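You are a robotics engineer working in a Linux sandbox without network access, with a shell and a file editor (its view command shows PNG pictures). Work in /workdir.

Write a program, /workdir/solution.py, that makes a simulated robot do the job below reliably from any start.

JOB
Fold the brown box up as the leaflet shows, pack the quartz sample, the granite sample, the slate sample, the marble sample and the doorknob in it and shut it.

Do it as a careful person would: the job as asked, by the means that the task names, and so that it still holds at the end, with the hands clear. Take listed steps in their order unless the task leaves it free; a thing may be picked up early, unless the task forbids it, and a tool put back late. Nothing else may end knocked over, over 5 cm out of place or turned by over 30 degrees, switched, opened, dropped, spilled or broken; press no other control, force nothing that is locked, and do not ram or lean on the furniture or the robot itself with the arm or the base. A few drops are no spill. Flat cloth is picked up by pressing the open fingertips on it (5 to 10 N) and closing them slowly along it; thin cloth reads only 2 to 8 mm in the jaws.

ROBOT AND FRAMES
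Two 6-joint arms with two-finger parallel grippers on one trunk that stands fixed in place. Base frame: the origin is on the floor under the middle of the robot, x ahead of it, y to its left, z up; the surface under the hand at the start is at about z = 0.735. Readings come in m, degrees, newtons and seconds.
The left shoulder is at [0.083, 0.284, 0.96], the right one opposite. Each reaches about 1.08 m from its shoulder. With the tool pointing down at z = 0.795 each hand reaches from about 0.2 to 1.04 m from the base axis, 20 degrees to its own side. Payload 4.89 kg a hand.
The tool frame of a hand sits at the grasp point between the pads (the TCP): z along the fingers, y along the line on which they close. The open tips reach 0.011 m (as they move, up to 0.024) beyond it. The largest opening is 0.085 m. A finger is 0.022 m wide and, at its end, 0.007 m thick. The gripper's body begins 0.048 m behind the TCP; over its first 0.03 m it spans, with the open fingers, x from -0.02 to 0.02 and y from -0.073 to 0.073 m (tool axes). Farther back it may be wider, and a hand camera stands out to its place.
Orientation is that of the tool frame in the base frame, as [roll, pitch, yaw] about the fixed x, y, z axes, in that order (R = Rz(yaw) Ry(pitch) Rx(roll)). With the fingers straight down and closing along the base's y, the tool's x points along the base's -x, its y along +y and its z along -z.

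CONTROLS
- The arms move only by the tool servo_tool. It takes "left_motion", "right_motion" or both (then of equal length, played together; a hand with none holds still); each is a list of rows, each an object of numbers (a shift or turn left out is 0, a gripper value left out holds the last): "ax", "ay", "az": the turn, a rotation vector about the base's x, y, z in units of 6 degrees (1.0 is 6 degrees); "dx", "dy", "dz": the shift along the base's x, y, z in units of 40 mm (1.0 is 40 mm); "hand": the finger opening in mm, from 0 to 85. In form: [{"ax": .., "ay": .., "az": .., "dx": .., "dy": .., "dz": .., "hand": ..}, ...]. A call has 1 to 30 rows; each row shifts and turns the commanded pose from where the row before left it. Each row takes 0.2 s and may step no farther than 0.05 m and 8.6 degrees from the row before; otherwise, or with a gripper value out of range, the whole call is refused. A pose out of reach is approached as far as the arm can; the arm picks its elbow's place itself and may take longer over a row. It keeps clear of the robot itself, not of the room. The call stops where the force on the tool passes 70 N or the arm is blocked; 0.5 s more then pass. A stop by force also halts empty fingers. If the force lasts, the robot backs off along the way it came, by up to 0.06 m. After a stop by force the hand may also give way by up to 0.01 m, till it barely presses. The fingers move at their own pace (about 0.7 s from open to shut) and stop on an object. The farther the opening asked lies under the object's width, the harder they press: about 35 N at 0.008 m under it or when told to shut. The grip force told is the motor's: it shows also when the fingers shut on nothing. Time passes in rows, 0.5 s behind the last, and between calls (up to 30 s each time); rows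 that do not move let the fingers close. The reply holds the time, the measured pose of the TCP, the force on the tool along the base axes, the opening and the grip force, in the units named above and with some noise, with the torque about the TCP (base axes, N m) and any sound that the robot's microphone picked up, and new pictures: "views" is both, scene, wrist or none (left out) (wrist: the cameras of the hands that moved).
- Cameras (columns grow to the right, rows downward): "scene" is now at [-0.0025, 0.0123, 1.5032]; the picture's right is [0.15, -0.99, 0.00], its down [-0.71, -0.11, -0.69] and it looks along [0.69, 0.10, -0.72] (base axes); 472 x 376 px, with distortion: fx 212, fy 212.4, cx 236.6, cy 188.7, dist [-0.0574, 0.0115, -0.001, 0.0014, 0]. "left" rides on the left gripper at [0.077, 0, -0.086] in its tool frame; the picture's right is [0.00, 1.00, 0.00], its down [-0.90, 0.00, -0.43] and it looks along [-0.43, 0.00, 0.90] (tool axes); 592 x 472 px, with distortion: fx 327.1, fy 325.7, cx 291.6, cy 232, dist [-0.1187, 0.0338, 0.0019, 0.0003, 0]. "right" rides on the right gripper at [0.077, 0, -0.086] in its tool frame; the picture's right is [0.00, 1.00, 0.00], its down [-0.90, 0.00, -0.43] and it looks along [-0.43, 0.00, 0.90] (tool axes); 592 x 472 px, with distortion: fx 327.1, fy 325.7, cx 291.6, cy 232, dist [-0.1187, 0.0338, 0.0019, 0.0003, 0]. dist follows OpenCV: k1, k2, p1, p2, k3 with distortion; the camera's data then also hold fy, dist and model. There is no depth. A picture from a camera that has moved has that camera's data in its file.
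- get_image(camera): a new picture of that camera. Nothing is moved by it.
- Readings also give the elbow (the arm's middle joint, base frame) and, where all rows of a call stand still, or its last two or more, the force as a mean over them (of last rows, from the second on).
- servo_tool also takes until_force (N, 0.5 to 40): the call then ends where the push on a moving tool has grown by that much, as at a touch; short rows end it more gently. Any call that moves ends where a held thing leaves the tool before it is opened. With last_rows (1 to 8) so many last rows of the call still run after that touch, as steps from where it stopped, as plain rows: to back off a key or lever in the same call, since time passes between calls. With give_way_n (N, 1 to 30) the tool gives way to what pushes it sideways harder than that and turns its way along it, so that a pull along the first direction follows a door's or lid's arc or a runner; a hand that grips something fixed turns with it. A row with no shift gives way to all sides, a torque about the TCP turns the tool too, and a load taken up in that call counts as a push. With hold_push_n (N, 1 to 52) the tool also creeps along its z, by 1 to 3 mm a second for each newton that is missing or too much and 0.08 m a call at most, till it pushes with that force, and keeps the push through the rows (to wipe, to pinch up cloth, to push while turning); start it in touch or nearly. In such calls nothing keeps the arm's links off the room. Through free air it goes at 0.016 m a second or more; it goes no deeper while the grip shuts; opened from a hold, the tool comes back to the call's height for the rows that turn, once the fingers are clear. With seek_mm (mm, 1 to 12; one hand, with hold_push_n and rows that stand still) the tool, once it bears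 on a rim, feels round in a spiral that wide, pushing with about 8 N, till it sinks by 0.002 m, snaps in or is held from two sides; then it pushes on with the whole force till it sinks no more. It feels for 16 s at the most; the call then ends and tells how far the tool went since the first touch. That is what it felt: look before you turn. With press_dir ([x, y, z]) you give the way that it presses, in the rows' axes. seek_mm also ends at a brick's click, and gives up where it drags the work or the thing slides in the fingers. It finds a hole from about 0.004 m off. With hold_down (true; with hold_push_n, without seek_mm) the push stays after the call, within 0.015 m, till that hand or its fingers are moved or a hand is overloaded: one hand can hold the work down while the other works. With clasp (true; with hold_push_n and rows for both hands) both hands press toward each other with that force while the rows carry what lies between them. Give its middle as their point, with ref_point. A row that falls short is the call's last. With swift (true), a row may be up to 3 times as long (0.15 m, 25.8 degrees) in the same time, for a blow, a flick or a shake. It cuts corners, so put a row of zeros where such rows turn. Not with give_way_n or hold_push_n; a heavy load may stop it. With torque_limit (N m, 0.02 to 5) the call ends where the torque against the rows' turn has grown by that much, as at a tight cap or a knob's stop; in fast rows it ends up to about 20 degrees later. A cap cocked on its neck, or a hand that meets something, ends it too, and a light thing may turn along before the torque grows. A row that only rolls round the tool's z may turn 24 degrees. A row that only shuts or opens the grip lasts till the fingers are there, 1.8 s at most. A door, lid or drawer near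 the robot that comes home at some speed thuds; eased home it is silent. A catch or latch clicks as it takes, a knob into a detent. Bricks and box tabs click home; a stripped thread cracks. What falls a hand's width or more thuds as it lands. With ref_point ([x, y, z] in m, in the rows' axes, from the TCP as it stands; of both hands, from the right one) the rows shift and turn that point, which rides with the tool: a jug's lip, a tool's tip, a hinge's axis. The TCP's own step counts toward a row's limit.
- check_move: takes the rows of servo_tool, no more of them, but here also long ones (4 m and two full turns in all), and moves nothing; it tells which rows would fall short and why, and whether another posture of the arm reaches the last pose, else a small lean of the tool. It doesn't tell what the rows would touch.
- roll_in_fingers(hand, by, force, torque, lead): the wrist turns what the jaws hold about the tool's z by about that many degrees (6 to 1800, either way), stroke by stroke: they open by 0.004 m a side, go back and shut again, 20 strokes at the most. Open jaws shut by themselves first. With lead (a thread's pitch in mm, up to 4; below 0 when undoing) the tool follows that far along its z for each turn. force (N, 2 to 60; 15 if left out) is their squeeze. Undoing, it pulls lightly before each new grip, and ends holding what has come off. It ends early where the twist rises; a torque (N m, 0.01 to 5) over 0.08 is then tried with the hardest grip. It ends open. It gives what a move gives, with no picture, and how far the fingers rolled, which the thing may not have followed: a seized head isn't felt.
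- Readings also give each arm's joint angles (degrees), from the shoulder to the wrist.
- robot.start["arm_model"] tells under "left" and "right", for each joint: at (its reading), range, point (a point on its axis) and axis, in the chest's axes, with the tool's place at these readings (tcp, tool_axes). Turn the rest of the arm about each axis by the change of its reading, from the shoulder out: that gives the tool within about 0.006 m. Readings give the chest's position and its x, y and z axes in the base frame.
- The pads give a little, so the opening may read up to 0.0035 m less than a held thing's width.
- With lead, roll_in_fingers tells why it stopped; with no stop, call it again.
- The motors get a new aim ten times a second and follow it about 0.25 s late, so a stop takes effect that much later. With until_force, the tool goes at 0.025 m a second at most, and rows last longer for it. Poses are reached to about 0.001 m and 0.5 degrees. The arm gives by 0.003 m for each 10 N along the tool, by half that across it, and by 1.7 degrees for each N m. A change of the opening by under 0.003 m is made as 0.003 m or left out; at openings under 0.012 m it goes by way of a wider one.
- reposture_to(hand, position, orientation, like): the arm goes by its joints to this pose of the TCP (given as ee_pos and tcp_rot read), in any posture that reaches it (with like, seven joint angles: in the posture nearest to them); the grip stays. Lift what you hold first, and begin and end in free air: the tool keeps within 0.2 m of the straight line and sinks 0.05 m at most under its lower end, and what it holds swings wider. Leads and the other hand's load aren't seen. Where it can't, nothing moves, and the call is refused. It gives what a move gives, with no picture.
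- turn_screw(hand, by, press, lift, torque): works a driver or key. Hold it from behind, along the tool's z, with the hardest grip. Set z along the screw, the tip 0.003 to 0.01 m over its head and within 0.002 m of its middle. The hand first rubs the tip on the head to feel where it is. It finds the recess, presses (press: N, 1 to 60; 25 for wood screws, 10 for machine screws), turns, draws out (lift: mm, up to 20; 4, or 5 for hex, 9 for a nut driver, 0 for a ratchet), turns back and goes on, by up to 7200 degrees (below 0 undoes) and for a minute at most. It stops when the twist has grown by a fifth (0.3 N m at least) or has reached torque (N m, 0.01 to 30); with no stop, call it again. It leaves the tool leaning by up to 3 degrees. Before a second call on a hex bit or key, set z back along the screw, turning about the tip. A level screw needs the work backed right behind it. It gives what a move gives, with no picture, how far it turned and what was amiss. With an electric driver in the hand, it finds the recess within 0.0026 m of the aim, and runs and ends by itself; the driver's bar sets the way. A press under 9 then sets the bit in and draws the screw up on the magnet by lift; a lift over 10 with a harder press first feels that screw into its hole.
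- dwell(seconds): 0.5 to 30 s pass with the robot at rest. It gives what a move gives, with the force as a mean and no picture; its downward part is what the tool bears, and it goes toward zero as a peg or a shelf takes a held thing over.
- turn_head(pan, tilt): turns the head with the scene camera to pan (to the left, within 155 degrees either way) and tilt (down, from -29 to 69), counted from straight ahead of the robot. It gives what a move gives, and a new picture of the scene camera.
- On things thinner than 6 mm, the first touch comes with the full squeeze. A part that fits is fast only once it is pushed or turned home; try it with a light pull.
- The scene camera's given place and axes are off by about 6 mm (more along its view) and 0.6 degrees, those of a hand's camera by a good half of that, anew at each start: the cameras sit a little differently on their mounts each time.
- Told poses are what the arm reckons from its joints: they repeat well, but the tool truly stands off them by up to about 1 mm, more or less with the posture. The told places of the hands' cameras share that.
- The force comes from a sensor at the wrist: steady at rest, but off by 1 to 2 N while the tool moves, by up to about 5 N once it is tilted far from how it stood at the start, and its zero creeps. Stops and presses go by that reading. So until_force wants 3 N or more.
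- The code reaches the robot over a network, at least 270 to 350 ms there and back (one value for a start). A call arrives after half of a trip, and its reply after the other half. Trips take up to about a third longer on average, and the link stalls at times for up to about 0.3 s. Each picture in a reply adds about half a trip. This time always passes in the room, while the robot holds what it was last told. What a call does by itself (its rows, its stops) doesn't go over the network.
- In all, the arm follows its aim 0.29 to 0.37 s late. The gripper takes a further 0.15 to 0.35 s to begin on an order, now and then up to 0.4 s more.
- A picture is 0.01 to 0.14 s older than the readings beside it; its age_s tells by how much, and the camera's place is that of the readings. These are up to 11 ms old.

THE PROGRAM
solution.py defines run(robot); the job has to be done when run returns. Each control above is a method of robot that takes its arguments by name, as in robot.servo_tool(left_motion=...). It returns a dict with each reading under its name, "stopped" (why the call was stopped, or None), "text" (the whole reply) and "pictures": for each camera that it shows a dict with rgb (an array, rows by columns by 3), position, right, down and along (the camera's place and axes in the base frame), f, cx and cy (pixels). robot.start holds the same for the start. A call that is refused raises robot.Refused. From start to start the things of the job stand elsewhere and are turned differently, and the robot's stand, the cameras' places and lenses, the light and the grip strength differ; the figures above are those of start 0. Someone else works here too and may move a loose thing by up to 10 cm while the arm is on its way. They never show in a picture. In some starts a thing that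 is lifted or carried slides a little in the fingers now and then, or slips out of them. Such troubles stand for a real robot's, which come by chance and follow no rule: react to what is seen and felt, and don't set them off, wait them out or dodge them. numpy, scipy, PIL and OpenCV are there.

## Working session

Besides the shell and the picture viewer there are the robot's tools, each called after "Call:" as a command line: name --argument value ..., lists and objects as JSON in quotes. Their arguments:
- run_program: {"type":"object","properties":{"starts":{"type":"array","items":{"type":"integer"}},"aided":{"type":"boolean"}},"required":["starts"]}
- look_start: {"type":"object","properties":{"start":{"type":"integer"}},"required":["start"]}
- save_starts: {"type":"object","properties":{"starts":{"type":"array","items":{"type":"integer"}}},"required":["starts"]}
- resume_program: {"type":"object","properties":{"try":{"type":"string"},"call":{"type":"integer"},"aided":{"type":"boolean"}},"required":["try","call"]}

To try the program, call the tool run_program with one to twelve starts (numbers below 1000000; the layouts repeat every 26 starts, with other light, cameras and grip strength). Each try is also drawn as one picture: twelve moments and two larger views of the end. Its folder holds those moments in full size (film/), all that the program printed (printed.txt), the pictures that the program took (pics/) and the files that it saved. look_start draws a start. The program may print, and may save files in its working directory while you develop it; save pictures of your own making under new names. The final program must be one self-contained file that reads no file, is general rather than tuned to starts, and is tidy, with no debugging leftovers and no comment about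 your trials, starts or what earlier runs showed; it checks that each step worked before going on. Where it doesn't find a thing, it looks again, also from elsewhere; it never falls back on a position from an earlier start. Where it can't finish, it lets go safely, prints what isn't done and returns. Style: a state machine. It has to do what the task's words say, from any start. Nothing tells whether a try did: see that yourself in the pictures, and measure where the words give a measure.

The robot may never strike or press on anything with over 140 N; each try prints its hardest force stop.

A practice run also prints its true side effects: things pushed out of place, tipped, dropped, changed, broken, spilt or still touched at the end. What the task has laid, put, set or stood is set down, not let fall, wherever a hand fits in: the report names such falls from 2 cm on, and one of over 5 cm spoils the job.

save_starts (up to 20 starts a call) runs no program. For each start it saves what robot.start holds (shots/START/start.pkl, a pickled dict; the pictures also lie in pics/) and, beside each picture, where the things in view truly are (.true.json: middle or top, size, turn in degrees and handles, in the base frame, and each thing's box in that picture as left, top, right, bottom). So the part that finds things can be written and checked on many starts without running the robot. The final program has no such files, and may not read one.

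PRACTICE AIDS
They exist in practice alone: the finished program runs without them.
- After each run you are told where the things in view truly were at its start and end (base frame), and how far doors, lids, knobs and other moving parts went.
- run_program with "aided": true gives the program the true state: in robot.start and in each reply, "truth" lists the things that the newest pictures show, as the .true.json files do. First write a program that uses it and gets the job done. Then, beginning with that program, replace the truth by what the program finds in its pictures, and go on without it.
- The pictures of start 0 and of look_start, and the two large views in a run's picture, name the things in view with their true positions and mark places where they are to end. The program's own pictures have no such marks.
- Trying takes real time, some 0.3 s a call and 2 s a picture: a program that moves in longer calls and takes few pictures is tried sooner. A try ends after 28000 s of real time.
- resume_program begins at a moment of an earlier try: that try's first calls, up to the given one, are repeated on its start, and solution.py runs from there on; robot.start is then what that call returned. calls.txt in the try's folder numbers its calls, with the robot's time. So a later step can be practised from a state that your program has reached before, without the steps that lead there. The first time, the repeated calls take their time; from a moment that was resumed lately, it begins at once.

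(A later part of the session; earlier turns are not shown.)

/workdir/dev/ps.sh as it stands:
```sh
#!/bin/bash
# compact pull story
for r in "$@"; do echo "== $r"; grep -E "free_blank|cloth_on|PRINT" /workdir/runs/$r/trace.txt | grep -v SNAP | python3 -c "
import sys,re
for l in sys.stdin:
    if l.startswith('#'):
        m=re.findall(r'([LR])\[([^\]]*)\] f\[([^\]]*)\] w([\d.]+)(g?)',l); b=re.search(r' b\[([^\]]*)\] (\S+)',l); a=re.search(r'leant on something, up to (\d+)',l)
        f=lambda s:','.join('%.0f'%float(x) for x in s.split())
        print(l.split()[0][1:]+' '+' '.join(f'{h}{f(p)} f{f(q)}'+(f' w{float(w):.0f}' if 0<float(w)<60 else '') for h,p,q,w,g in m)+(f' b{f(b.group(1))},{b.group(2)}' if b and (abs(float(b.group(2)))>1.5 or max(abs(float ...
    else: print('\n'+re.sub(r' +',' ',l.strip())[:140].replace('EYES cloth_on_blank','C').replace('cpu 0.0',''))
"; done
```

Call:
run_program --starts '[31,32,43,166,192,204,230,128]' --aided true

```text
start 31: the program ran to its end; ended at 849 s after 385 calls; force stops 0; side effects: none; picture: runs/053_start31/film.png
truly, at the start (base frame, m): brown box middle [0.794, 0.19, 0.738], turned -8.0 degrees; quartz sample middle [0.72, -0.141, 0.753], turned -90.0 degrees; brown box inside top [0.794, 0.192, 0.74], turned -8.0 degrees; granite sample middle [0.72, -0.073, 0.753], turned -90.0 degrees; slate sample middle [0.806, -0.141, 0.753], turned -90.0 degrees; marble sample middle [0.806, -0.073, 0.753], turned -90.0 degrees; doorknob middle [0.882, -0.107, 0.754], turned -90.0 degrees; brown box left side middle [0.694, 0.205, 0.737], turned to 0.1 degrees (shut 90.0, open 0.0); brown box left back ear middle [0.71, 0.309, 0.737], turned to -0.0 degrees (shut 90.0, open 0.0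); brown box left front ear middle [0.679, 0.099, 0.737], turned to 0.1 degrees (shut 90.0, open 0.0); blue swatch board middle [0.8, -0.107, 0.739], turned -90.0 degrees; brown box left lid wing middle [0.734, 0.411, 0.737], turned to 0.0 degrees (shut 90.0, open 0.0); brown box back wall middle [0.809, 0.295, 0.738], turned to -0.2 degrees (shut 90.0, open 0.0); brown box front wall middle [0.779, 0.086, 0.738], turned to -0.1 degrees (shut 90.0, open 0.0); brown box inner wall middle [0.771, 0.032, 0.738], turned to -0.0 degrees (shut 90.0, open 0.0); brown box wall top middle [0.775, 0.059, 0.738], turned to -0.0 degrees (shut 90.0, open 0.0)
truly, at the end (base frame, m): brown box middle [0.691, 0.084, 0.736], turned 0.0 degrees; brown box inside top [0.691, 0.086, 0.738], turned 0.0 degrees; slate sample middle [0.656, 0.101, 0.748], turned -90.0 degrees; marble sample middle [0.722, 0.1, 0.748], turned -90.0 degrees; doorknob middle [0.691, 0.138, 0.749], turned 0.0 degrees; brown box wall top middle [0.691, 0.006, 0.785], turned to 83.0 degrees (shut 90.0, open 0.0); brown box lid middle [0.691, 0.09, 0.783], turned to 92.3 degrees (shut 90.0, open 0.0); brown box lid flap middle [0.691, 0.014, 0.762], turned to 87.6 degrees (shut 90.0, open 0.0); brown box inner wall middle [0.691, 0.01, 0.762], turned to 96.1 degrees (shut 90.0, open 0.0); brown box front wall middle [0.691, 0.003, 0.761], turned to 89.4 degrees (shut 90.0, open 0.0); brown box right lid wing middle [0.761, 0.087, 0.765], turned to 98.2 degrees (shut 90.0, open 0.0); brown box right side middle [0.768, 0.084, 0.761], turned to 90.5 degrees (shut 90.0, open 0.0); brown box left front ear middle [0.643, 0.006, 0.761], turned to 89.6 degrees (shut 90.0, open 0.0); brown box left lid wing middle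 [0.622, 0.088, 0.765], turned to 98.2 degrees (shut 90.0, open 0.0); brown box left side middle [0.615, 0.085, 0.761], turned to 89.3 degrees (shut 90.0, open 0.0); brown box back wall middle [0.692, 0.167, 0.761], turned to 88.7 degrees (shut 90.0, open 0.0)
truly, parts that move: brown box left side turns from 90 (shut) to 0 (open) degrees: 0.1 at the start, 0.1 to 154.7 on the way, 89.3 at the end; brown box left back ear turns from 90 (shut) to 0 (open) degrees: -0 at the start, -58.7 to 172 on the way, 89.5 at the end; brown box left front ear turns from 90 (shut) to 0 (open) degrees: 0.1 at the start, -58.7 to 154 on the way, 89.6 at the end; brown box left lid wing turns from 90 (shut) to 0 (open) degrees: 0 at the start, 0 to 171.7 on the way, 98.2 at the end; brown box back wall turns from 90 (shut) to 0 (open) degrees: -0.2 at the start, -0.3 to 90.5 on the way, 88.7 at the end; brown box front wall turns from 90 (shut) to 0 (open) degrees: -0.1 at the start, -0.1 to 90.7 on the way, 89.4 at the end; brown box inner wall turns from 90 (shut) to 0 (open) degrees: -0 at the start, -0 to 108.9 on the way, 96.1 at the end; brown box wall top turns from 90 (shut) to 0 (open) degrees: -0 at the start, -0 to 97.8 on the way, 83 at the end
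The box is folded, packed and shut.
END t848 n385 fs=90 nfe=90 ffe=90 fw=98 fl=88 F=89 T=83 I=96 lid=92 {'place_blank': 6, 'free_blank': 4}

start 32: the program ran to its end; ended at 863 s after 418 calls; force stops 0; side effects: none; picture: runs/053_start32/film.png
truly, at the start (base frame, m): brown box middle [0.751, 0.173, 0.738], turned -10.0 degrees; quartz sample middle [0.665, -0.141, 0.753], turned -92.0 degrees; brown box inside top [0.752, 0.174, 0.739], turned -10.0 degrees; granite sample middle [0.668, -0.073, 0.753], turned -92.0 degrees; slate sample middle [0.751, -0.145, 0.753], turned -92.0 degrees; marble sample middle [0.754, -0.077, 0.753], turned -92.0 degrees; doorknob middle [0.829, -0.114, 0.754], turned -92.0 degrees; brown box left back ear middle [0.67, 0.293, 0.737], turned to -0.0 degrees (shut 90.0, open 0.0); brown box left lid wing middle [0.698, 0.394, 0.737], turned to -0.0 degrees (shut 90.0, open 0.0); brown box back wall middle [0.769, 0.277, 0.738], turned to -0.1 degrees (shut 90.0, open 0.0); brown box lid middle [0.787, 0.376, 0.738], turned to -0.1 degrees (shut 90.0, open 0.0); brown box left side middle [0.652, 0.19, 0.737], turned to 0.1 degrees (shut 90.0, open 0.0); brown box lid flap middle [0.803, 0.47, 0.737], turned to -0.0 degrees (shut 90.0, open 0.0); brown box right lid wing middle [0.876, 0.363, 0.738], turned to 0.0 degrees (shut 90.0, open 0.0); brown box right back ear middle [0.868, 0.259, 0.739], turned to 0.8 degrees (shut 90.0, open 0.0); brown box right side middle [0.85, 0.155, 0.738], turned to 0.0 degrees (shut 90.0, open 0.0)
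truly, at the end (base frame, m): brown box middle [0.642, 0.082, 0.736], turned -1.0 degrees; brown box inside top [0.642, 0.084, 0.738], turned -1.0 degrees; slate sample middle [0.609, 0.098, 0.748], turned -92.0 degrees; marble sample middle [0.675, 0.097, 0.748], turned -92.0 degrees; doorknob middle [0.642, 0.137, 0.749], turned 20.0 degrees; brown box wall top middle [0.64, 0.003, 0.785], turned to 79.7 degrees (shut 90.0, open 0.0); brown box lid middle [0.642, 0.087, 0.783], turned to 91.2 degrees (shut 90.0, open 0.0); brown box lid flap middle [0.64, 0.011, 0.762], turned to 89.1 degrees (shut 90.0, open 0.0); brown box inner wall middle [0.64, 0.007, 0.762], turned to 99.3 degrees (shut 90.0, open 0.0); brown box front wall middle [0.64, 0.0, 0.761], turned to 89.5 degrees (shut 90.0, open 0.0); brown box right lid wing middle [0.712, 0.083, 0.765], turned to 97.0 degrees (shut 90.0, open 0.0); brown box right front ear middle [0.688, 0.003, 0.761], turned to 89.6 degrees (shut 90.0, open 0.0); brown box right side middle [0.719, 0.081, 0.761], turned to 89.2 degrees (shut 90.0, open 0.0); brown box left lid wing middle [0.573, 0.086, 0.765], turned to 98.3 degrees (shut 90.0, open 0.0); brown box left side middle [0.565, 0.083, 0.761], turned to 89.3 degrees (shut 90.0, open 0.0); brown box back wall middle [0.643, 0.164, 0.761], turned to 89.8 degrees (shut 90.0, open 0.0)
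truly, parts that move: brown box left back ear turns from 90 (shut) to 0 (open) degrees: -0 at the start, -37.9 to 172 on the way, 89.6 at the end; brown box left lid wing turns from 90 (shut) to 0 (open) degrees: -0 at the start, -0 to 172 on the way, 98.3 at the end; brown box back wall turns from 90 (shut) to 0 (open) degrees: -0.1 at the start, -0.1 to 90.5 on the way, 89.8 at the end; brown box lid turns from 90 (shut) to 0 (open) degrees: -0.1 at the start, -1 to 91.2 on the way, 91.2 at the end; brown box left side turns from 90 (shut) to 0 (open) degrees: 0.1 at the start, 0.1 to 149 on the way, 89.3 at the end; brown box lid flap turns from 90 (shut) to 0 (open) degrees: -0 at the start, -0 to 123.2 on the way, 89.1 at the end; brown box right lid wing turns from 90 (shut) to 0 (open) degrees: 0 at the start, -0.6 to 171.3 on the way, 97 at the end; brown box right back ear turns from 90 (shut) to 0 (open) degrees: 0.8 at the start, -64.4 to 171.7 on the way, 89.6 at the end
The thing has slipped out of the fingers.
The box is folded, packed and shut.
END t861 n418 fs=89 nfe=90 ffe=90 fw=97 fl=89 F=90 T=80 I=99 lid=91 {'place_blank': 6, 'free_blank': 3, 'pack': 7}

start 43: the program ran to its end; ended at 953 s after 410 calls; force stops 0; side effects: none; picture: runs/053_start43/film.png
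truly, at the start (base frame, m): brown box middle [0.777, 0.189, 0.738], turned -19.0 degrees; quartz sample middle [0.718, -0.161, 0.753], turned -86.0 degrees; brown box inside top [0.778, 0.191, 0.739], turned -19.0 degrees; granite sample middle [0.713, -0.093, 0.753], turned -86.0 degrees; slate sample middle [0.804, -0.155, 0.753], turned -86.0 degrees; marble sample middle [0.799, -0.088, 0.753], turned -86.0 degrees; doorknob middle [0.877, -0.116, 0.754], turned -86.0 degrees; brown box left back ear middle [0.717, 0.321, 0.737], turned to -0.0 degrees (shut 90.0, open 0.0); brown box left side middle [0.682, 0.222, 0.737], turned to 0.1 degrees (shut 90.0, open 0.0); brown box left lid wing middle [0.76, 0.417, 0.737], turned to -0.0 degrees (shut 90.0, open 0.0); brown box back wall middle [0.812, 0.289, 0.738], turned to 0.0 degrees (shut 90.0, open 0.0); blue swatch board middle [0.795, -0.122, 0.739], turned -86.0 degrees; brown box lid middle [0.845, 0.384, 0.738], turned to 0.0 degrees (shut 90.0, open 0.0); brown box inner wall middle [0.725, 0.038, 0.737], turned to -0.0 degrees (shut 90.0, open 0.0); brown box left front ear middle [0.647, 0.12, 0.737], turned to 0.1 degrees (shut 90.0, open 0.0); brown box wall top middle [0.734, 0.063, 0.737], turned to -0.0 degrees (shut 90.0, open 0.0)
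truly, at the end (base frame, m): brown box middle [0.693, 0.07, 0.736], turned 0.0 degrees; brown box inside top [0.693, 0.071, 0.738], turned 0.0 degrees; slate sample middle [0.66, 0.083, 0.748], turned -90.0 degrees; marble sample middle [0.726, 0.085, 0.748], turned -90.0 degrees; doorknob middle [0.694, 0.122, 0.749], turned 4.0 degrees; brown box wall top middle [0.693, -0.009, 0.785], turned to 84.1 degrees (shut 90.0, open 0.0); brown box lid middle [0.693, 0.076, 0.783], turned to 92.5 degrees (shut 90.0, open 0.0); brown box lid flap middle [0.693, -0.001, 0.762], turned to 87.4 degrees (shut 90.0, open 0.0); brown box inner wall middle [0.693, -0.005, 0.761], turned to 95.0 degrees (shut 90.0, open 0.0); brown box front wall middle [0.693, -0.012, 0.761], turned to 89.4 degrees (shut 90.0, open 0.0); brown box right front ear middle [0.741, -0.009, 0.761], turned to 89.6 degrees (shut 90.0, open 0.0); brown box right lid wing middle [0.763, 0.073, 0.765], turned to 95.8 degrees (shut 90.0, open 0.0); brown box right side middle [0.77, 0.07, 0.761], turned to 89.3 degrees (shut 90.0, open 0.0); brown box left lid wing middle [0.624, 0.073, 0.765], turned to 98.8 degrees (shut 90.0, open 0.0); brown box left side middle [0.617, 0.07, 0.761], turned to 89.9 degrees (shut 90.0, open 0.0); brown box right back ear middle [0.743, 0.148, 0.761], turned to 89.5 degrees (shut 90.0, open 0.0)
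truly, parts that move: brown box left back ear turns from 90 (shut) to 0 (open) degrees: -0 at the start, -59.5 to 172 on the way, 90 at the end; brown box left side turns from 90 (shut) to 0 (open) degrees: 0.1 at the start, 0.1 to 154.9 on the way, 89.9 at the end; brown box left lid wing turns from 90 (shut) to 0 (open) degrees: -0 at the start, -0 to 172 on the way, 98.8 at the end; brown box back wall turns from 90 (shut) to 0 (open) degrees: 0 at the start, -0.3 to 90.6 on the way, 88.6 at the end; brown box lid turns from 90 (shut) to 0 (open) degrees: 0 at the start, -1.8 to 92.5 on the way, 92.5 at the end; brown box inner wall turns from 90 (shut) to 0 (open) degrees: -0 at the start, -0 to 108.5 on the way, 95 at the end; brown box left front ear turns from 90 (shut) to 0 (open) degrees: 0.1 at the start, -59.5 to 152 on the way, 89.6 at the end; brown box wall top turns from 90 (shut) to 0 (open) degrees: -0 at the start, -0 to 98 on the way, 84.1 at the end
The box is folded, packed and shut.
END t952 n410 fs=89 nfe=90 ffe=90 fw=96 fl=87 F=89 T=84 I=95 lid=92 {'place_blank': 8, 'free_blank': 5, 'raise_front': 2}

start 166: the program ran to its end; ended at 206 s after 78 calls; force stops 0; side effects: child tee was pushed out of place; picture: runs/053_start166/film.png
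truly, at the start (base frame, m): brown box middle [0.869, 0.236, 0.738], turned -5.0 degrees; quartz sample middle [0.77, -0.091, 0.753], turned -90.0 degrees; brown box inside top [0.869, 0.237, 0.74], turned -5.0 degrees; granite sample middle [0.77, -0.023, 0.753], turned -90.0 degrees; slate sample middle [0.856, -0.091, 0.753], turned -90.0 degrees; marble sample middle [0.856, -0.023, 0.753], turned -90.0 degrees; doorknob middle [0.932, -0.057, 0.754], turned -90.0 degrees; brown box left side middle [0.768, 0.245, 0.737], turned to 0.2 degrees (shut 90.0, open 0.0); brown box left back ear middle [0.779, 0.35, 0.738], turned to -0.0 degrees (shut 90.0, open 0.0); brown box left front ear middle [0.759, 0.138, 0.737], turned to 0.5 degrees (shut 90.0, open 0.0); brown box left lid wing middle [0.798, 0.453, 0.737], turned to 0.0 degrees (shut 90.0, open 0.0); brown box back wall middle [0.879, 0.341, 0.739], turned to -0.7 degrees (shut 90.0, open 0.0); brown box front wall middle [0.859, 0.13, 0.738], turned to 0.3 degrees (shut 90.0, open 0.0); brown box lid middle [0.888, 0.441, 0.738], turned to -0.3 degrees (shut 90.0, open 0.0); brown box wall top middle [0.856, 0.103, 0.737], turned to 0.0 degrees (shut 90.0, open 0.0); brown box inner wall middle [0.854, 0.076, 0.737], turned to 0.0 degrees (shut 90.0, open 0.0)
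truly, at the end (base frame, m): brown box middle [0.748, 0.244, 0.737], turned 1.0 degrees; quartz sample middle [0.77, -0.091, 0.753], turned -90.0 degrees; brown box inside top [0.748, 0.245, 0.738], turned 1.0 degrees; granite sample middle [0.77, -0.023, 0.753], turned -90.0 degrees; slate sample middle [0.856, -0.091, 0.753], turned -90.0 degrees; marble sample middle [0.856, -0.023, 0.753], turned -90.0 degrees; doorknob middle [0.932, -0.057, 0.754], turned -90.0 degrees; brown box right back ear middle [0.824, 0.351, 0.76], turned to 1.4 degrees (shut 90.0, open 0.0); brown box right lid wing middle [0.834, 0.455, 0.737], turned to 0.2 degrees (shut 90.0, open 0.0); small blue t-shirt middle [0.971, 0.363, 0.756], its own corners (two of the hem, then the upper outer ends) [[0.822, 0.333, 0.782], [0.957, 0.313, 0.737], [1.109, 0.304, 0.736], [1.016, 0.482, 0.736]], the middle of its top edge [1.098, 0.405, 0.748], 34% lying open; brown box right side middle [0.827, 0.245, 0.761], turned to 83.7 degrees (shut 90.0, open 0.0); brown box back wall middle [0.746, 0.35, 0.737], turned to -0.1 degrees (shut 90.0, open 0.0); brown box lid middle [0.744, 0.45, 0.736], turned to 0.1 degrees (shut 90.0, open 0.0); brown box lid flap middle [0.742, 0.546, 0.737], turned to 0.6 degrees (shut 90.0, open 0.0); brown box left back ear middle [0.645, 0.347, 0.737], turned to 0.1 degrees (shut 90.0, open 0.0); brown box left lid wing middle [0.653, 0.451, 0.737], turned to 0.2 degrees (shut 90.0, open 0.0)
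truly, parts that move: brown box left side turns from 90 (shut) to 0 (open) degrees: 0.2 at the start, 0.2 to 0.8 on the way, 0.7 at the end; brown box left back ear turns from 90 (shut) to 0 (open) degrees: -0 at the start, -0 to 0.1 on the way, 0.1 at the end; brown box left front ear turns from 90 (shut) to 0 (open) degrees: 0.5 at the start, 0.5 to 1.3 on the way, 1.2 at the end; brown box left lid wing turns from 90 (shut) to 0 (open) degrees: 0 at the start, 0 to 0.2 on the way, 0.2 at the end; brown box back wall turns from 90 (shut) to 0 (open) degrees: -0.7 at the start, -3 to 0.9 on the way, -0.1 at the end; brown box front wall turns from 90 (shut) to 0 (open) degrees: 0.3 at the start, -0 to 1.2 on the way, -0 at the end; brown box lid turns from 90 (shut) to 0 (open) degrees: -0.3 at the start, -0.3 to 2.3 on the way, 0.1 at the end; brown box wall top turns from 90 (shut) to 0 (open) degrees: 0 at the start, 0 to 0.1 on the way, 0.1 at the end
END t206 n78 fs=84 {}

start 192: the program ran to its end; ended at 254 s after 122 calls; force stops 0; side effects: child tee was pushed out of place; picture: runs/053_start192/film.png
truly, at the start (base frame, m): brown box middle [0.869, 0.236, 0.738], turned -5.0 degrees; quartz sample middle [0.77, -0.091, 0.753], turned -90.0 degrees; brown box inside top [0.869, 0.237, 0.74], turned -5.0 degrees; granite sample middle [0.77, -0.023, 0.753], turned -90.0 degrees; slate sample middle [0.856, -0.091, 0.753], turned -90.0 degrees; marble sample middle [0.856, -0.023, 0.753], turned -90.0 degrees; doorknob middle [0.932, -0.057, 0.754], turned -90.0 degrees; brown box left front ear middle [0.759, 0.138, 0.737], turned to 0.5 degrees (shut 90.0, open 0.0); brown box left side middle [0.768, 0.245, 0.737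], turned to 0.2 degrees (shut 90.0, open 0.0); brown box left back ear middle [0.779, 0.35, 0.738], turned to -0.0 degrees (shut 90.0, open 0.0); brown box front wall middle [0.859, 0.13, 0.738], turned to 0.3 degrees (shut 90.0, open 0.0); brown box wall top middle [0.856, 0.103, 0.737], turned to 0.0 degrees (shut 90.0, open 0.0); brown box inner wall middle [0.854, 0.076, 0.737], turned to 0.0 degrees (shut 90.0, open 0.0)
truly, at the end (base frame, m): brown box middle [0.752, 0.253, 0.737], turned -1.0 degrees; quartz sample middle [0.77, -0.091, 0.753], turned -90.0 degrees; brown box inside top [0.752, 0.254, 0.738], turned -1.0 degrees; granite sample middle [0.77, -0.023, 0.753], turned -90.0 degrees; slate sample middle [0.856, -0.091, 0.753], turned -90.0 degrees; marble sample middle [0.856, -0.023, 0.753], turned -90.0 degrees; doorknob middle [0.932, -0.057, 0.754], turned -90.0 degrees; brown box right back ear middle [0.842, 0.356, 0.758], turned to -1.4 degrees (shut 90.0, open 0.0); brown box right lid wing middle [0.848, 0.46, 0.737], turned to 0.1 degrees (shut 90.0, open 0.0); brown box right side middle [0.839, 0.25, 0.758], turned to 65.2 degrees (shut 90.0, open 0.0); small blue t-shirt middle [0.992, 0.346, 0.756], its own corners (two of the hem, then the upper outer ends) [[0.848, 0.334, 0.781], [0.895, 0.316, 0.737], [1.135, 0.296, 0.736], [1.003, 0.461, 0.736]], the middle of its top edge [1.11, 0.404, 0.749], 31% lying open; brown box back wall middle [0.755, 0.358, 0.737], turned to -0.1 degrees (shut 90.0, open 0.0); brown box lid middle [0.757, 0.459, 0.736], turned to 0.1 degrees (shut 90.0, open 0.0); brown box lid flap middle [0.76, 0.555, 0.737], turned to 0.3 degrees (shut 90.0, open 0.0); brown box left back ear middle [0.654,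 0.36, 0.737], turned to 0.0 degrees (shut 90.0, open 0.0); brown box left lid wing middle [0.667, 0.464, 0.737], turned to 0.1 degrees (shut 90.0, open 0.0)
truly, parts that move: brown box left front ear turns from 90 (shut) to 0 (open) degrees: 0.5 at the start, 0.5 to 0.7 on the way, 0.7 at the end; brown box left side turns from 90 (shut) to 0 (open) degrees: 0.2 at the start, 0.2 to 0.7 on the way, 0.7 at the end; brown box left back ear turns from 90 (shut) to 0 (open) degrees: -0 at the start, -0 to -0 on the way, 0 at the end; brown box front wall turns from 90 (shut) to 0 (open) degrees: 0.3 at the start, -0 to 0.7 on the way, 0 at the end; brown box wall top turns from 90 (shut) to 0 (open) degrees: 0 at the start, 0 to 0.2 on the way, 0.2 at the end; brown box inner wall turns from 90 (shut) to 0 (open) degrees: 0 at the start, 0 to 0.1 on the way, 0.1 at the end; brown box right front ear turns from 90 (shut) to 0 (open) degrees: -0 at the start, -27.9 to 1.1 on the way, -8.3 at the end; brown box back wall turns from 90 (shut) to 0 (open) degrees: -0.7 at the start, -1.9 to 0.9 on the way, -0.1 at the end
END t252 n122 fs=65 {}

start 204: the program ran to its end; ended at 197 s after 93 calls; force stops 0; side effects: child tee was pushed out of place; picture: runs/053_start204/film.png
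truly, at the start (base frame, m): brown box middle [0.815, 0.239, 0.738], turned -11.0 degrees; quartz sample middle [0.715, -0.111, 0.753], turned -84.0 degrees; brown box inside top [0.816, 0.241, 0.74], turned -11.0 degrees; granite sample middle [0.708, -0.044, 0.753], turned -84.0 degrees; slate sample middle [0.801, -0.102, 0.753], turned -84.0 degrees; marble sample middle [0.794, -0.034, 0.753], turned -84.0 degrees; doorknob middle [0.873, -0.06, 0.754], turned -84.0 degrees; brown box left side middle [0.717, 0.259, 0.737], turned to 0.2 degrees (shut 90.0, open 0.0); brown box left back ear middle [0.737, 0.362, 0.739], turned to -0.0 degrees (shut 90.0, open 0.0); blue swatch board middle [0.791, -0.069, 0.739], turned -84.0 degrees; brown box left front ear middle [0.696, 0.154, 0.737], turned to 0.6 degrees (shut 90.0, open 0.0); brown box left lid wing middle [0.768, 0.462, 0.737], turned to -0.0 degrees (shut 90.0, open 0.0); brown box back wall middle [0.836, 0.343, 0.739], turned to -0.9 degrees (shut 90.0, open 0.0); brown box front wall middle [0.795, 0.135, 0.737], turned to 0.4 degrees (shut 90.0, open 0.0); brown box wall top middle [0.789, 0.109, 0.737], turned to 0.1 degrees (shut 90.0, open 0.0); brown box lid middle [0.856, 0.442, 0.738], turned to -0.3 degrees (shut 90.0, open 0.0)
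truly, at the end (base frame, m): brown box middle [0.735, 0.251, 0.737], turned -11.0 degrees; quartz sample middle [0.715, -0.111, 0.753], turned -84.0 degrees; brown box inside top [0.735, 0.253, 0.738], turned -11.0 degrees; granite sample middle [0.708, -0.044, 0.753], turned -84.0 degrees; slate sample middle [0.801, -0.102, 0.753], turned -84.0 degrees; marble sample middle [0.794, -0.034, 0.753], turned -84.0 degrees; doorknob middle [0.873, -0.06, 0.754], turned -84.0 degrees; brown box right back ear middle [0.831, 0.34, 0.76], turned to 4.4 degrees (shut 90.0, open 0.0); blue swatch board middle [0.791, -0.069, 0.739], turned -84.0 degrees; brown box right side middle [0.814, 0.236, 0.76], turned to 80.5 degrees (shut 90.0, open 0.0); brown box back wall middle [0.755, 0.355, 0.737], turned to -0.0 degrees (shut 90.0, open 0.0); brown box inner wall middle [0.705, 0.094, 0.737], turned to 0.1 degrees (shut 90.0, open 0.0); brown box left back ear middle [0.656, 0.374, 0.737], turned to 0.4 degrees (shut 90.0, open 0.0); brown box left side middle [0.636, 0.27, 0.737], turned to 0.5 degrees (shut 90.0, open 0.0); brown box lid middle [0.773, 0.454, 0.736], turned to 0.0 degrees (shut 90.0, open 0.0); brown box right front ear middle [0.797, 0.13, 0.76], turned to -6.1 degrees (shut 90.0, open 0.0)
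truly, parts that move: brown box left side turns from 90 (shut) to 0 (open) degrees: 0.2 at the start, 0.2 to 0.5 on the way, 0.5 at the end; brown box left back ear turns from 90 (shut) to 0 (open) degrees: -0 at the start, -0 to 0.5 on the way, 0.4 at the end; brown box left front ear turns from 90 (shut) to 0 (open) degrees: 0.6 at the start, 0.6 to 1.3 on the way, 1.2 at the end; brown box left lid wing turns from 90 (shut) to 0 (open) degrees: -0 at the start, -0 to 0.1 on the way, 0.1 at the end; brown box back wall turns from 90 (shut) to 0 (open) degrees: -0.9 at the start, -1.8 to 1.6 on the way, -0 at the end; brown box front wall turns from 90 (shut) to 0 (open) degrees: 0.4 at the start, 0 to 1 on the way, -0 at the end; brown box wall top turns from 90 (shut) to 0 (open) degrees: 0.1 at the start, 0.1 to 0.1 on the way, 0.1 at the end; brown box lid turns from 90 (shut) to 0 (open) degrees: -0.3 at the start, -1.3 to 3.6 on the way, 0 at the end
Trouble while trying to free_blank: out of reach
Could not lift the left hand: out of reach
END t196 n93 fs=80 ffe=-6 fbe=4 {}

start 230: the program ran to its end; ended at 254 s after 124 calls; force stops 0; side effects: child tee was pushed out of place; picture: runs/053_start230/film.png
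truly, at the start (base frame, m): brown box middle [0.815, 0.239, 0.738], turned -11.0 degrees; quartz sample middle [0.716, -0.111, 0.753], turned -84.0 degrees; brown box inside top [0.816, 0.241, 0.74], turned -11.0 degrees; granite sample middle [0.708, -0.043, 0.753], turned -84.0 degrees; slate sample middle [0.801, -0.102, 0.753], turned -84.0 degrees; marble sample middle [0.794, -0.034, 0.753], turned -84.0 degrees; doorknob middle [0.873, -0.06, 0.754], turned -84.0 degrees; brown box left side middle [0.717, 0.259, 0.737], turned to 0.2 degrees (shut 90.0, open 0.0); brown box left front ear middle [0.696, 0.154, 0.737], turned to 0.6 degrees (shut 90.0, open 0.0); brown box left back ear middle [0.737, 0.362, 0.739], turned to -0.0 degrees (shut 90.0, open 0.0); brown box front wall middle [0.795, 0.136, 0.737], turned to 0.4 degrees (shut 90.0, open 0.0); brown box back wall middle [0.836, 0.343, 0.739], turned to -0.9 degrees (shut 90.0, open 0.0); brown box wall top middle [0.789, 0.109, 0.737], turned to 0.1 degrees (shut 90.0, open 0.0); brown box left lid wing middle [0.768, 0.462, 0.737], turned to -0.0 degrees (shut 90.0, open 0.0); brown box inner wall middle [0.784, 0.082, 0.737], turned to 0.1 degrees (shut 90.0, open 0.0); brown box lid middle [0.856, 0.442, 0.738], turned to -0.3 degrees (shut 90.0, open 0.0)
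truly, at the end (base frame, m): brown box middle [0.756, 0.253, 0.737], turned -14.0 degrees; quartz sample middle [0.716, -0.111, 0.753], turned -84.0 degrees; brown box inside top [0.757, 0.255, 0.738], turned -14.0 degrees; granite sample middle [0.708, -0.043, 0.753], turned -84.0 degrees; slate sample middle [0.801, -0.102, 0.753], turned -84.0 degrees; marble sample middle [0.794, -0.034, 0.753], turned -84.0 degrees; doorknob middle [0.873, -0.06, 0.754], turned -84.0 degrees; brown box right back ear middle [0.866, 0.335, 0.758], turned to -6.1 degrees (shut 90.0, open 0.0); small blue t-shirt middle [0.983, 0.361, 0.756], its own corners (two of the hem, then the upper outer ends) [[0.86, 0.323, 0.771], [0.95, 0.238, 0.738], [1.095, 0.308, 0.736], [0.976, 0.48, 0.74]], the middle of its top edge [1.089, 0.425, 0.747], 30% lying open; brown box right lid wing middle [0.894, 0.435, 0.737], turned to 0.0 degrees (shut 90.0, open 0.0); brown box right side middle [0.839, 0.233, 0.759], turned to 70.0 degrees (shut 90.0, open 0.0); brown box back wall middle [0.781, 0.356, 0.737], turned to -0.0 degrees (shut 90.0, open 0.0); brown box lid middle [0.805, 0.454, 0.736], turned to 0.0 degrees (shut 90.0, open 0.0); brown box lid flap middle [0.828, 0.547, 0.737], turned to 0.5 degrees (shut 90.0, open 0.0); brown box left back ear middle [0.683, 0.379, 0.737], turned to -0.0 degrees (shut 90.0, open 0.0); blue swatch board middle [0.791, -0.069, 0.739], turned -84.0 degrees
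truly, parts that move: brown box left side turns from 90 (shut) to 0 (open) degrees: 0.2 at the start, 0.2 to 0.8 on the way, 0.7 at the end; brown box left front ear turns from 90 (shut) to 0 (open) degrees: 0.6 at the start, 0.6 to 0.8 on the way, 0.8 at the end; brown box left back ear turns from 90 (shut) to 0 (open) degrees: -0 at the start, -0 to -0 on the way, -0 at the end; brown box front wall turns from 90 (shut) to 0 (open) degrees: 0.4 at the start, -0 to 0.9 on the way, -0 at the end; brown box back wall turns from 90 (shut) to 0 (open) degrees: -0.9 at the start, -1.8 to 2 on the way, -0 at the end; brown box wall top turns from 90 (shut) to 0 (open) degrees: 0.1 at the start, 0.1 to 0.2 on the way, 0.2 at the end; brown box left lid wing turns from 90 (shut) to 0 (open) degrees: -0 at the start, -0 to 0.1 on the way, 0.1 at the end; brown box inner wall turns from 90 (shut) to 0 (open) degrees: 0.1 at the start, 0.1 to 0.1 on the way, 0.1 at the end
END t252 n124 fs=70 fbe=-6 {}

start 128: the program ran to its end; ended at 190 s after 79 calls; force stops 0; side effects: child tee was pushed out of place; picture: runs/053_start128/film.png
truly, at the start (base frame, m): brown box middle [0.698, 0.205, 0.737], turned -31.0 degrees; quartz sample middle [0.647, -0.171, 0.753], turned -82.0 degrees; brown box inside top [0.698, 0.206, 0.738], turned -31.0 degrees; granite sample middle [0.637, -0.104, 0.753], turned -82.0 degrees; slate sample middle [0.732, -0.159, 0.753], turned -82.0 degrees; marble sample middle [0.722, -0.091, 0.753], turned -82.0 degrees; doorknob middle [0.802, -0.114, 0.754], turned -82.0 degrees; brown box back wall middle [0.751, 0.296, 0.737], turned to 0.5 degrees (shut 90.0, open 0.0); brown box left side middle [0.611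, 0.256, 0.737], turned to 0.1 degrees (shut 90.0, open 0.0); brown box left back ear middle [0.665, 0.346, 0.737], turned to 0.0 degrees (shut 90.0, open 0.0); brown box right side middle [0.784, 0.153, 0.737], turned to -0.0 degrees (shut 90.0, open 0.0); brown box right back ear middle [0.838, 0.244, 0.737], turned to -0.0 degrees (shut 90.0, open 0.0); brown box front wall middle [0.644, 0.114, 0.737], turned to -0.0 degrees (shut 90.0, open 0.0); brown box lid middle [0.802, 0.382, 0.738], turned to 0.4 degrees (shut 90.0, open 0.0); brown box left lid wing middle [0.726, 0.431, 0.738], turned to -0.0 degrees (shut 90.0, open 0.0); brown box left front ear middle [0.556, 0.163, 0.737], turned to 0.0 degrees (shut 90.0, open 0.0)
truly, at the end (base frame, m): brown box middle [0.705, 0.244, 0.737], turned -33.0 degrees; quartz sample middle [0.647, -0.171, 0.753], turned -82.0 degrees; brown box inside top [0.706, 0.246, 0.738], turned -33.0 degrees; granite sample middle [0.637, -0.104, 0.753], turned -82.0 degrees; slate sample middle [0.732, -0.159, 0.753], turned -82.0 degrees; marble sample middle [0.722, -0.091, 0.753], turned -82.0 degrees; doorknob middle [0.802, -0.114, 0.754], turned -82.0 degrees; blue swatch board middle [0.721, -0.126, 0.739], turned -82.0 degrees; brown box back wall middle [0.763, 0.332, 0.737], turned to 0.8 degrees (shut 90.0, open 0.0); brown box right side middle [0.789, 0.189, 0.737], turned to 0.4 degrees (shut 90.0, open 0.0); brown box right back ear middle [0.846, 0.277, 0.737], turned to 0.7 degrees (shut 90.0, open 0.0); brown box left side middle [0.62, 0.299, 0.737], turned to 0.8 degrees (shut 90.0, open 0.0); brown box left back ear middle [0.678, 0.387, 0.737], turned to 0.4 degrees (shut 90.0, open 0.0); brown box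 front wall middle [0.647, 0.156, 0.737], turned to 0.7 degrees (shut 90.0, open 0.0); brown box lid middle [0.818, 0.416, 0.739], turned to 0.9 degrees (shut 90.0, open 0.0); brown box right lid wing middle [0.895, 0.369, 0.739], turned to -0.5 degrees (shut 90.0, open 0.0)
truly, parts that move: brown box back wall turns from 90 (shut) to 0 (open) degrees: 0.5 at the start, -0 to 1.7 on the way, 0.8 at the end; brown box left side turns from 90 (shut) to 0 (open) degrees: 0.1 at the start, 0.1 to 0.8 on the way, 0.8 at the end; brown box left back ear turns from 90 (shut) to 0 (open) degrees: 0 at the start, 0 to 0.5 on the way, 0.4 at the end; brown box right side turns from 90 (shut) to 0 (open) degrees: -0 at the start, -0 to 0.4 on the way, 0.4 at the end; brown box right back ear turns from 90 (shut) to 0 (open) degrees: -0 at the start, -0 to 0.7 on the way, 0.7 at the end; brown box front wall turns from 90 (shut) to 0 (open) degrees: -0 at the start, -0 to 0.8 on the way, 0.7 at the end; brown box lid turns from 90 (shut) to 0 (open) degrees: 0.4 at the start, -2.8 to 1.3 on the way, 0.9 at the end; brown box left lid wing turns from 90 (shut) to 0 (open) degrees: -0 at the start, -0 to -0 on the way, 0 at the end
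Could not free_blank: the cloth is stuck in the card, and would be dragged along.
Not done: free_blank; place_blank; calibrate; fold_far_side; fold_near_side; fold_front_ears; square_sides; raise_front; roll_front; lock_front; shift_box; fold_back_ears; raise_back; hold_lid; fold_wings; fold_flap; free_lid; pack; swing_lid; shut_lid; slide_back.
END t190 n79  {'place_blank': 5, 'free_blank': 5}
```

```bash
cd /workdir; stat -c '%y %n' runs/053_*/trace.txt | cut -c12-19,36-; dev/ps.sh 053_start128 | grep -v '^$' | cut -c1-900; grep -n "slipped" -B8 -A6 runs/053_start32/trace.txt | cut -c1-170 | grep -v SNAP
```

```text
03:02:40 runs/053_start128/trace.txt
02:49:15 runs/053_start166/trace.txt
02:59:32 runs/053_start192/trace.txt
02:52:03 runs/053_start204/trace.txt
03:02:41 runs/053_start230/trace.txt
03:05:05 runs/053_start31/trace.txt
03:04:46 runs/053_start32/trace.txt
03:19:39 runs/053_start43/trace.txt
== 053_start128
C ['1 d48 [ 67.2 228.4] [103.2 271. ]'] [] 
7 L103,271,130 f1,1,-0; 8 R-26,-8,9 f-0,1,1; 9 R-25,-8,8 f-3,-10,45; 10 L103,271,60 f2,0,0; 11 L103,271,10 f1,1,2; 12 L103,271,9 f1,-0,8; 13 L105,268,9 f2,-4,8 w4; 14 L101,284,10 f1,-2,-1 w2; 15 L100,291,12 f-0,-6,-0 w2; 16 L105,301,12 f-3,-12,-1 w2; 17 L109,308,12 f-5,-15,-1 w2 b-2,7,-0.2; 18 L112,317,12 f-2,-9,-1 w2 b3,17,-0.9; 19 L115,321,12 f-5,-18,-1 w2 b3,17,-0.9; 20 L118,326,11 f-9,-24,-1 w3 b4,18,-0.9; 21 L102,284,18 f2,2,0 w2 b4,18,-1.0; 22 L101,284,23 f2,1,-0 w60 b4,18,-0.9; 23 L101,286,108 f1,0,-0 w60 b4,18,-1.0; 
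C ['1 d34 [ 77.8 240.4] [113.8 271. ]', '-1 d2 [113.2 131.6] [149.2 139. ]'] [] 
28 L9,204,8 f2,-0,0 R9,-105,7 f-1,-0,4 b-4,6,-0.2; 29 L-23,206,4 f5,-0,9 R-22,-105,6 f3,-1,10 b-35,7,0.3; 30 L3,204,74 f1,1,-0 b-7,7,0.4; 31 R4,-105,75 f-1,0,1 b-6,7,0.4; 
C ['1 d35 [ 72.4 240.6] [108.4 277. ]'] [] 
35 L108,277,130 f2,1,1; 36 R-25,-7,9 f-1,-0,2; 37 R-25,-7,8 f-3,-10,44; 38 L108,276,60 f1,0,0; 39 L109,277,11 f2,0,2; 40 L109,277,9 f2,-0,7; 41 L110,274,9 f-1,-5,8 w6 b-3,6,-0.2; 42 L104,286,11 f0,-10,1 w6 b-3,6,-0.1; 43 L101,292,12 f-0,-13,0 w7 b-4,8,0.3; 44 L100,294,12 f-0,-13,-0 w7 b-3,8,0.6; 45 L103,299,12 f-4,-17,-1 w8 b-4,9,0.6; 46 L106,309,12 f-2,-12,-0 w7 b-3,9,0.7; 47 L109,313,12 f-6,-17,-1 w7 b-3,9,0.8; 48 L115,325,14 f-0,-6,-0 w6 b5,25,-1.2; 49 L120,334,13 f-4,-17,1 w7 b5,25,-1.2; 50 L123,340,12 f-6,-21,-0 w7 b4,25,-1.3; 51 L108,289,20 f2,2,1 w3 b5,25,-1.2; 52 L107,289,25 f2,1,0 b5,25,-1.2; 53 L108,291,110 f1,0,-0 b4,25,-1.4; 
C ['1 d30 [ 70. 247.7] [106. 273.]', '-1 d2 [124. 114.] [160. 131.]'] [] 
58 L106,274,130 f1,1,0; 59 R-26,-8,10 f-1,1,1; 60 R-26,-8,8 f-2,-10,44; 61 L106,273,60 f2,0,0; 62 L106,273,12 f2,2,3; 63 L106,273,11 f2,0,8 b-4,6,-0.2; 64 L108,273,9 f2,-1,8 w7; 65 L102,286,12 f2,-3,0 w7 b-4,6,-0.2; 66 L99,291,14 f1,-5,-1 w8 b-4,6,-0.2; 67 L105,303,13 f-4,-12,-0 w8 b-4,7,-0.3; 68 L109,309,13 f-2,-10,-1 w7 b-1,14,-0.8; 69 L112,314,12 f-6,-18,0 w8 b-1,15,-1.0; 70 L116,320,12 f-6,-19,-1 w7 b0,16,-1.2; 71 L106,283,20 f2,2,1 w6 b0,16,-1.2; 72 L104,283,24 f2,1,0 b0,16,-1.2; 73 L103,283,109 f2,1,0 b0,16,-1.2; 
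C ['1 d36 [ 79.3 233.1] [115.3 283. ]', '-1 d2 [111. 134.] [147. 151.]'] [] 
78 L14,53,250 f0,-0,-0; 79 R146,-395,200 f-0,0,0; 
PRINT Could not free_blank: the cloth is stuck in the card, and would be dragged along.
PRINT Not done: free_blank; place_blank; calibrate; fold_far_side; fold_near_side; fold_front_ears; square_sides; raise_front; roll_front; l
PRINT END t190 n79 {'place_blank': 5, 'free_blank': 5}
368-   EYES contents [-32.7 -38.6] -1 s0 f0.40; [33.1 15.5] -0 s0 f0.36; [ 33.  -38.1] -1 s0 f0.33; [-32.2  15.6] -0 s0 f0.32; cpu 0.9
369-#346 t726 pack servo R[ 201.1 -192.8  114. ] f[ 1.1 -0.3 -0.8] w49.9 | ffe=90 nw=99 fw=97 fl=64 F=90 T=80 b[ 1.2 -0.3] 1.2
370-#349 picture x3 right | ffe=90 nw=99 fw=97 fl=64 F=90 T=80
371-   EYES closer :[ 827.8 -113.7  -14.9] s1 z8 f0.34 doo[-1.2  0.3]; cpu 0.1
372-#350 t730 pack servo R[ 233.8 -191.3   42.8] f[ 1.4 -0.5 -0.3] w49.9 | fs=89 ffe=90 nw=99 fw=97 fl=64 T=80 b[ 1.5 -0.1] 0.4
373-#351 t732 pack servo R[ 234.  -191.6   14.5] f[ 1.3 -0.5  0.6] w49.9 | fs=89 ffe=90 nw=99 fw=97 fl=64 F=90 b[ 1.6 -0.4] 0.8
374-#352 t734 pack servo R[ 234.7 -191.7   12.3] f[ 1.3 -0.8  0.8] w31.7g | fs=89 ffe=90 nw=99 fw=97 fl=64 F=90 b[ 1.6 -0.4] 0.8
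375-#353 t736 pack servo R[ 130.5 -162.5   53.6] f[ 0.5  0.  -1.1] w12.2 | fs=89 nfe=90 ffe=90 fl=64 F=90 T=80 I=99 b[ 1.6 -0.4] 0.8 stopped in row 8 (right hand): LEFT
376:PRINT The thing has slipped out of the fingers.
377-#354 t738 pack servo R[ 130.5 -162.6   85.1] f[ 1.  -0.4 -1.2] w12.2 | fs=89 nfe=90 ffe=90 fl=64 F=90 T=80 I=99 b[ 1.6 -0.4] 0.8
379-#355 t740 pack servo R[ 15.1 -29.4 185. ] f[ 0.6 -0.9 -0.5] w0.0 | ns=89 fs=89 nfe=90 ffe=90 fl=64 F=90 T=80 I=99 b[ 1.6 -0.5] 0.8
380-#359 picture x4 right | ns=89 fs=89 nfe=90 ffe=90 fl=64 F=90 T=80 I=99
381-   EYES track True f0.26 [600.   82.2  -1.1] err[-1.4  0.5 -0.8] B 26/? cpu 1.2
382-   EYES contents [-32.9 -38.5] -1 s0 f0.40; [33.1 15.4] -0 s0 f0.36; [-32.3  15.6] -0 s0 f0.32; [ 32.8 -38.5] -1 s0 f0.30; cpu 4.1
```

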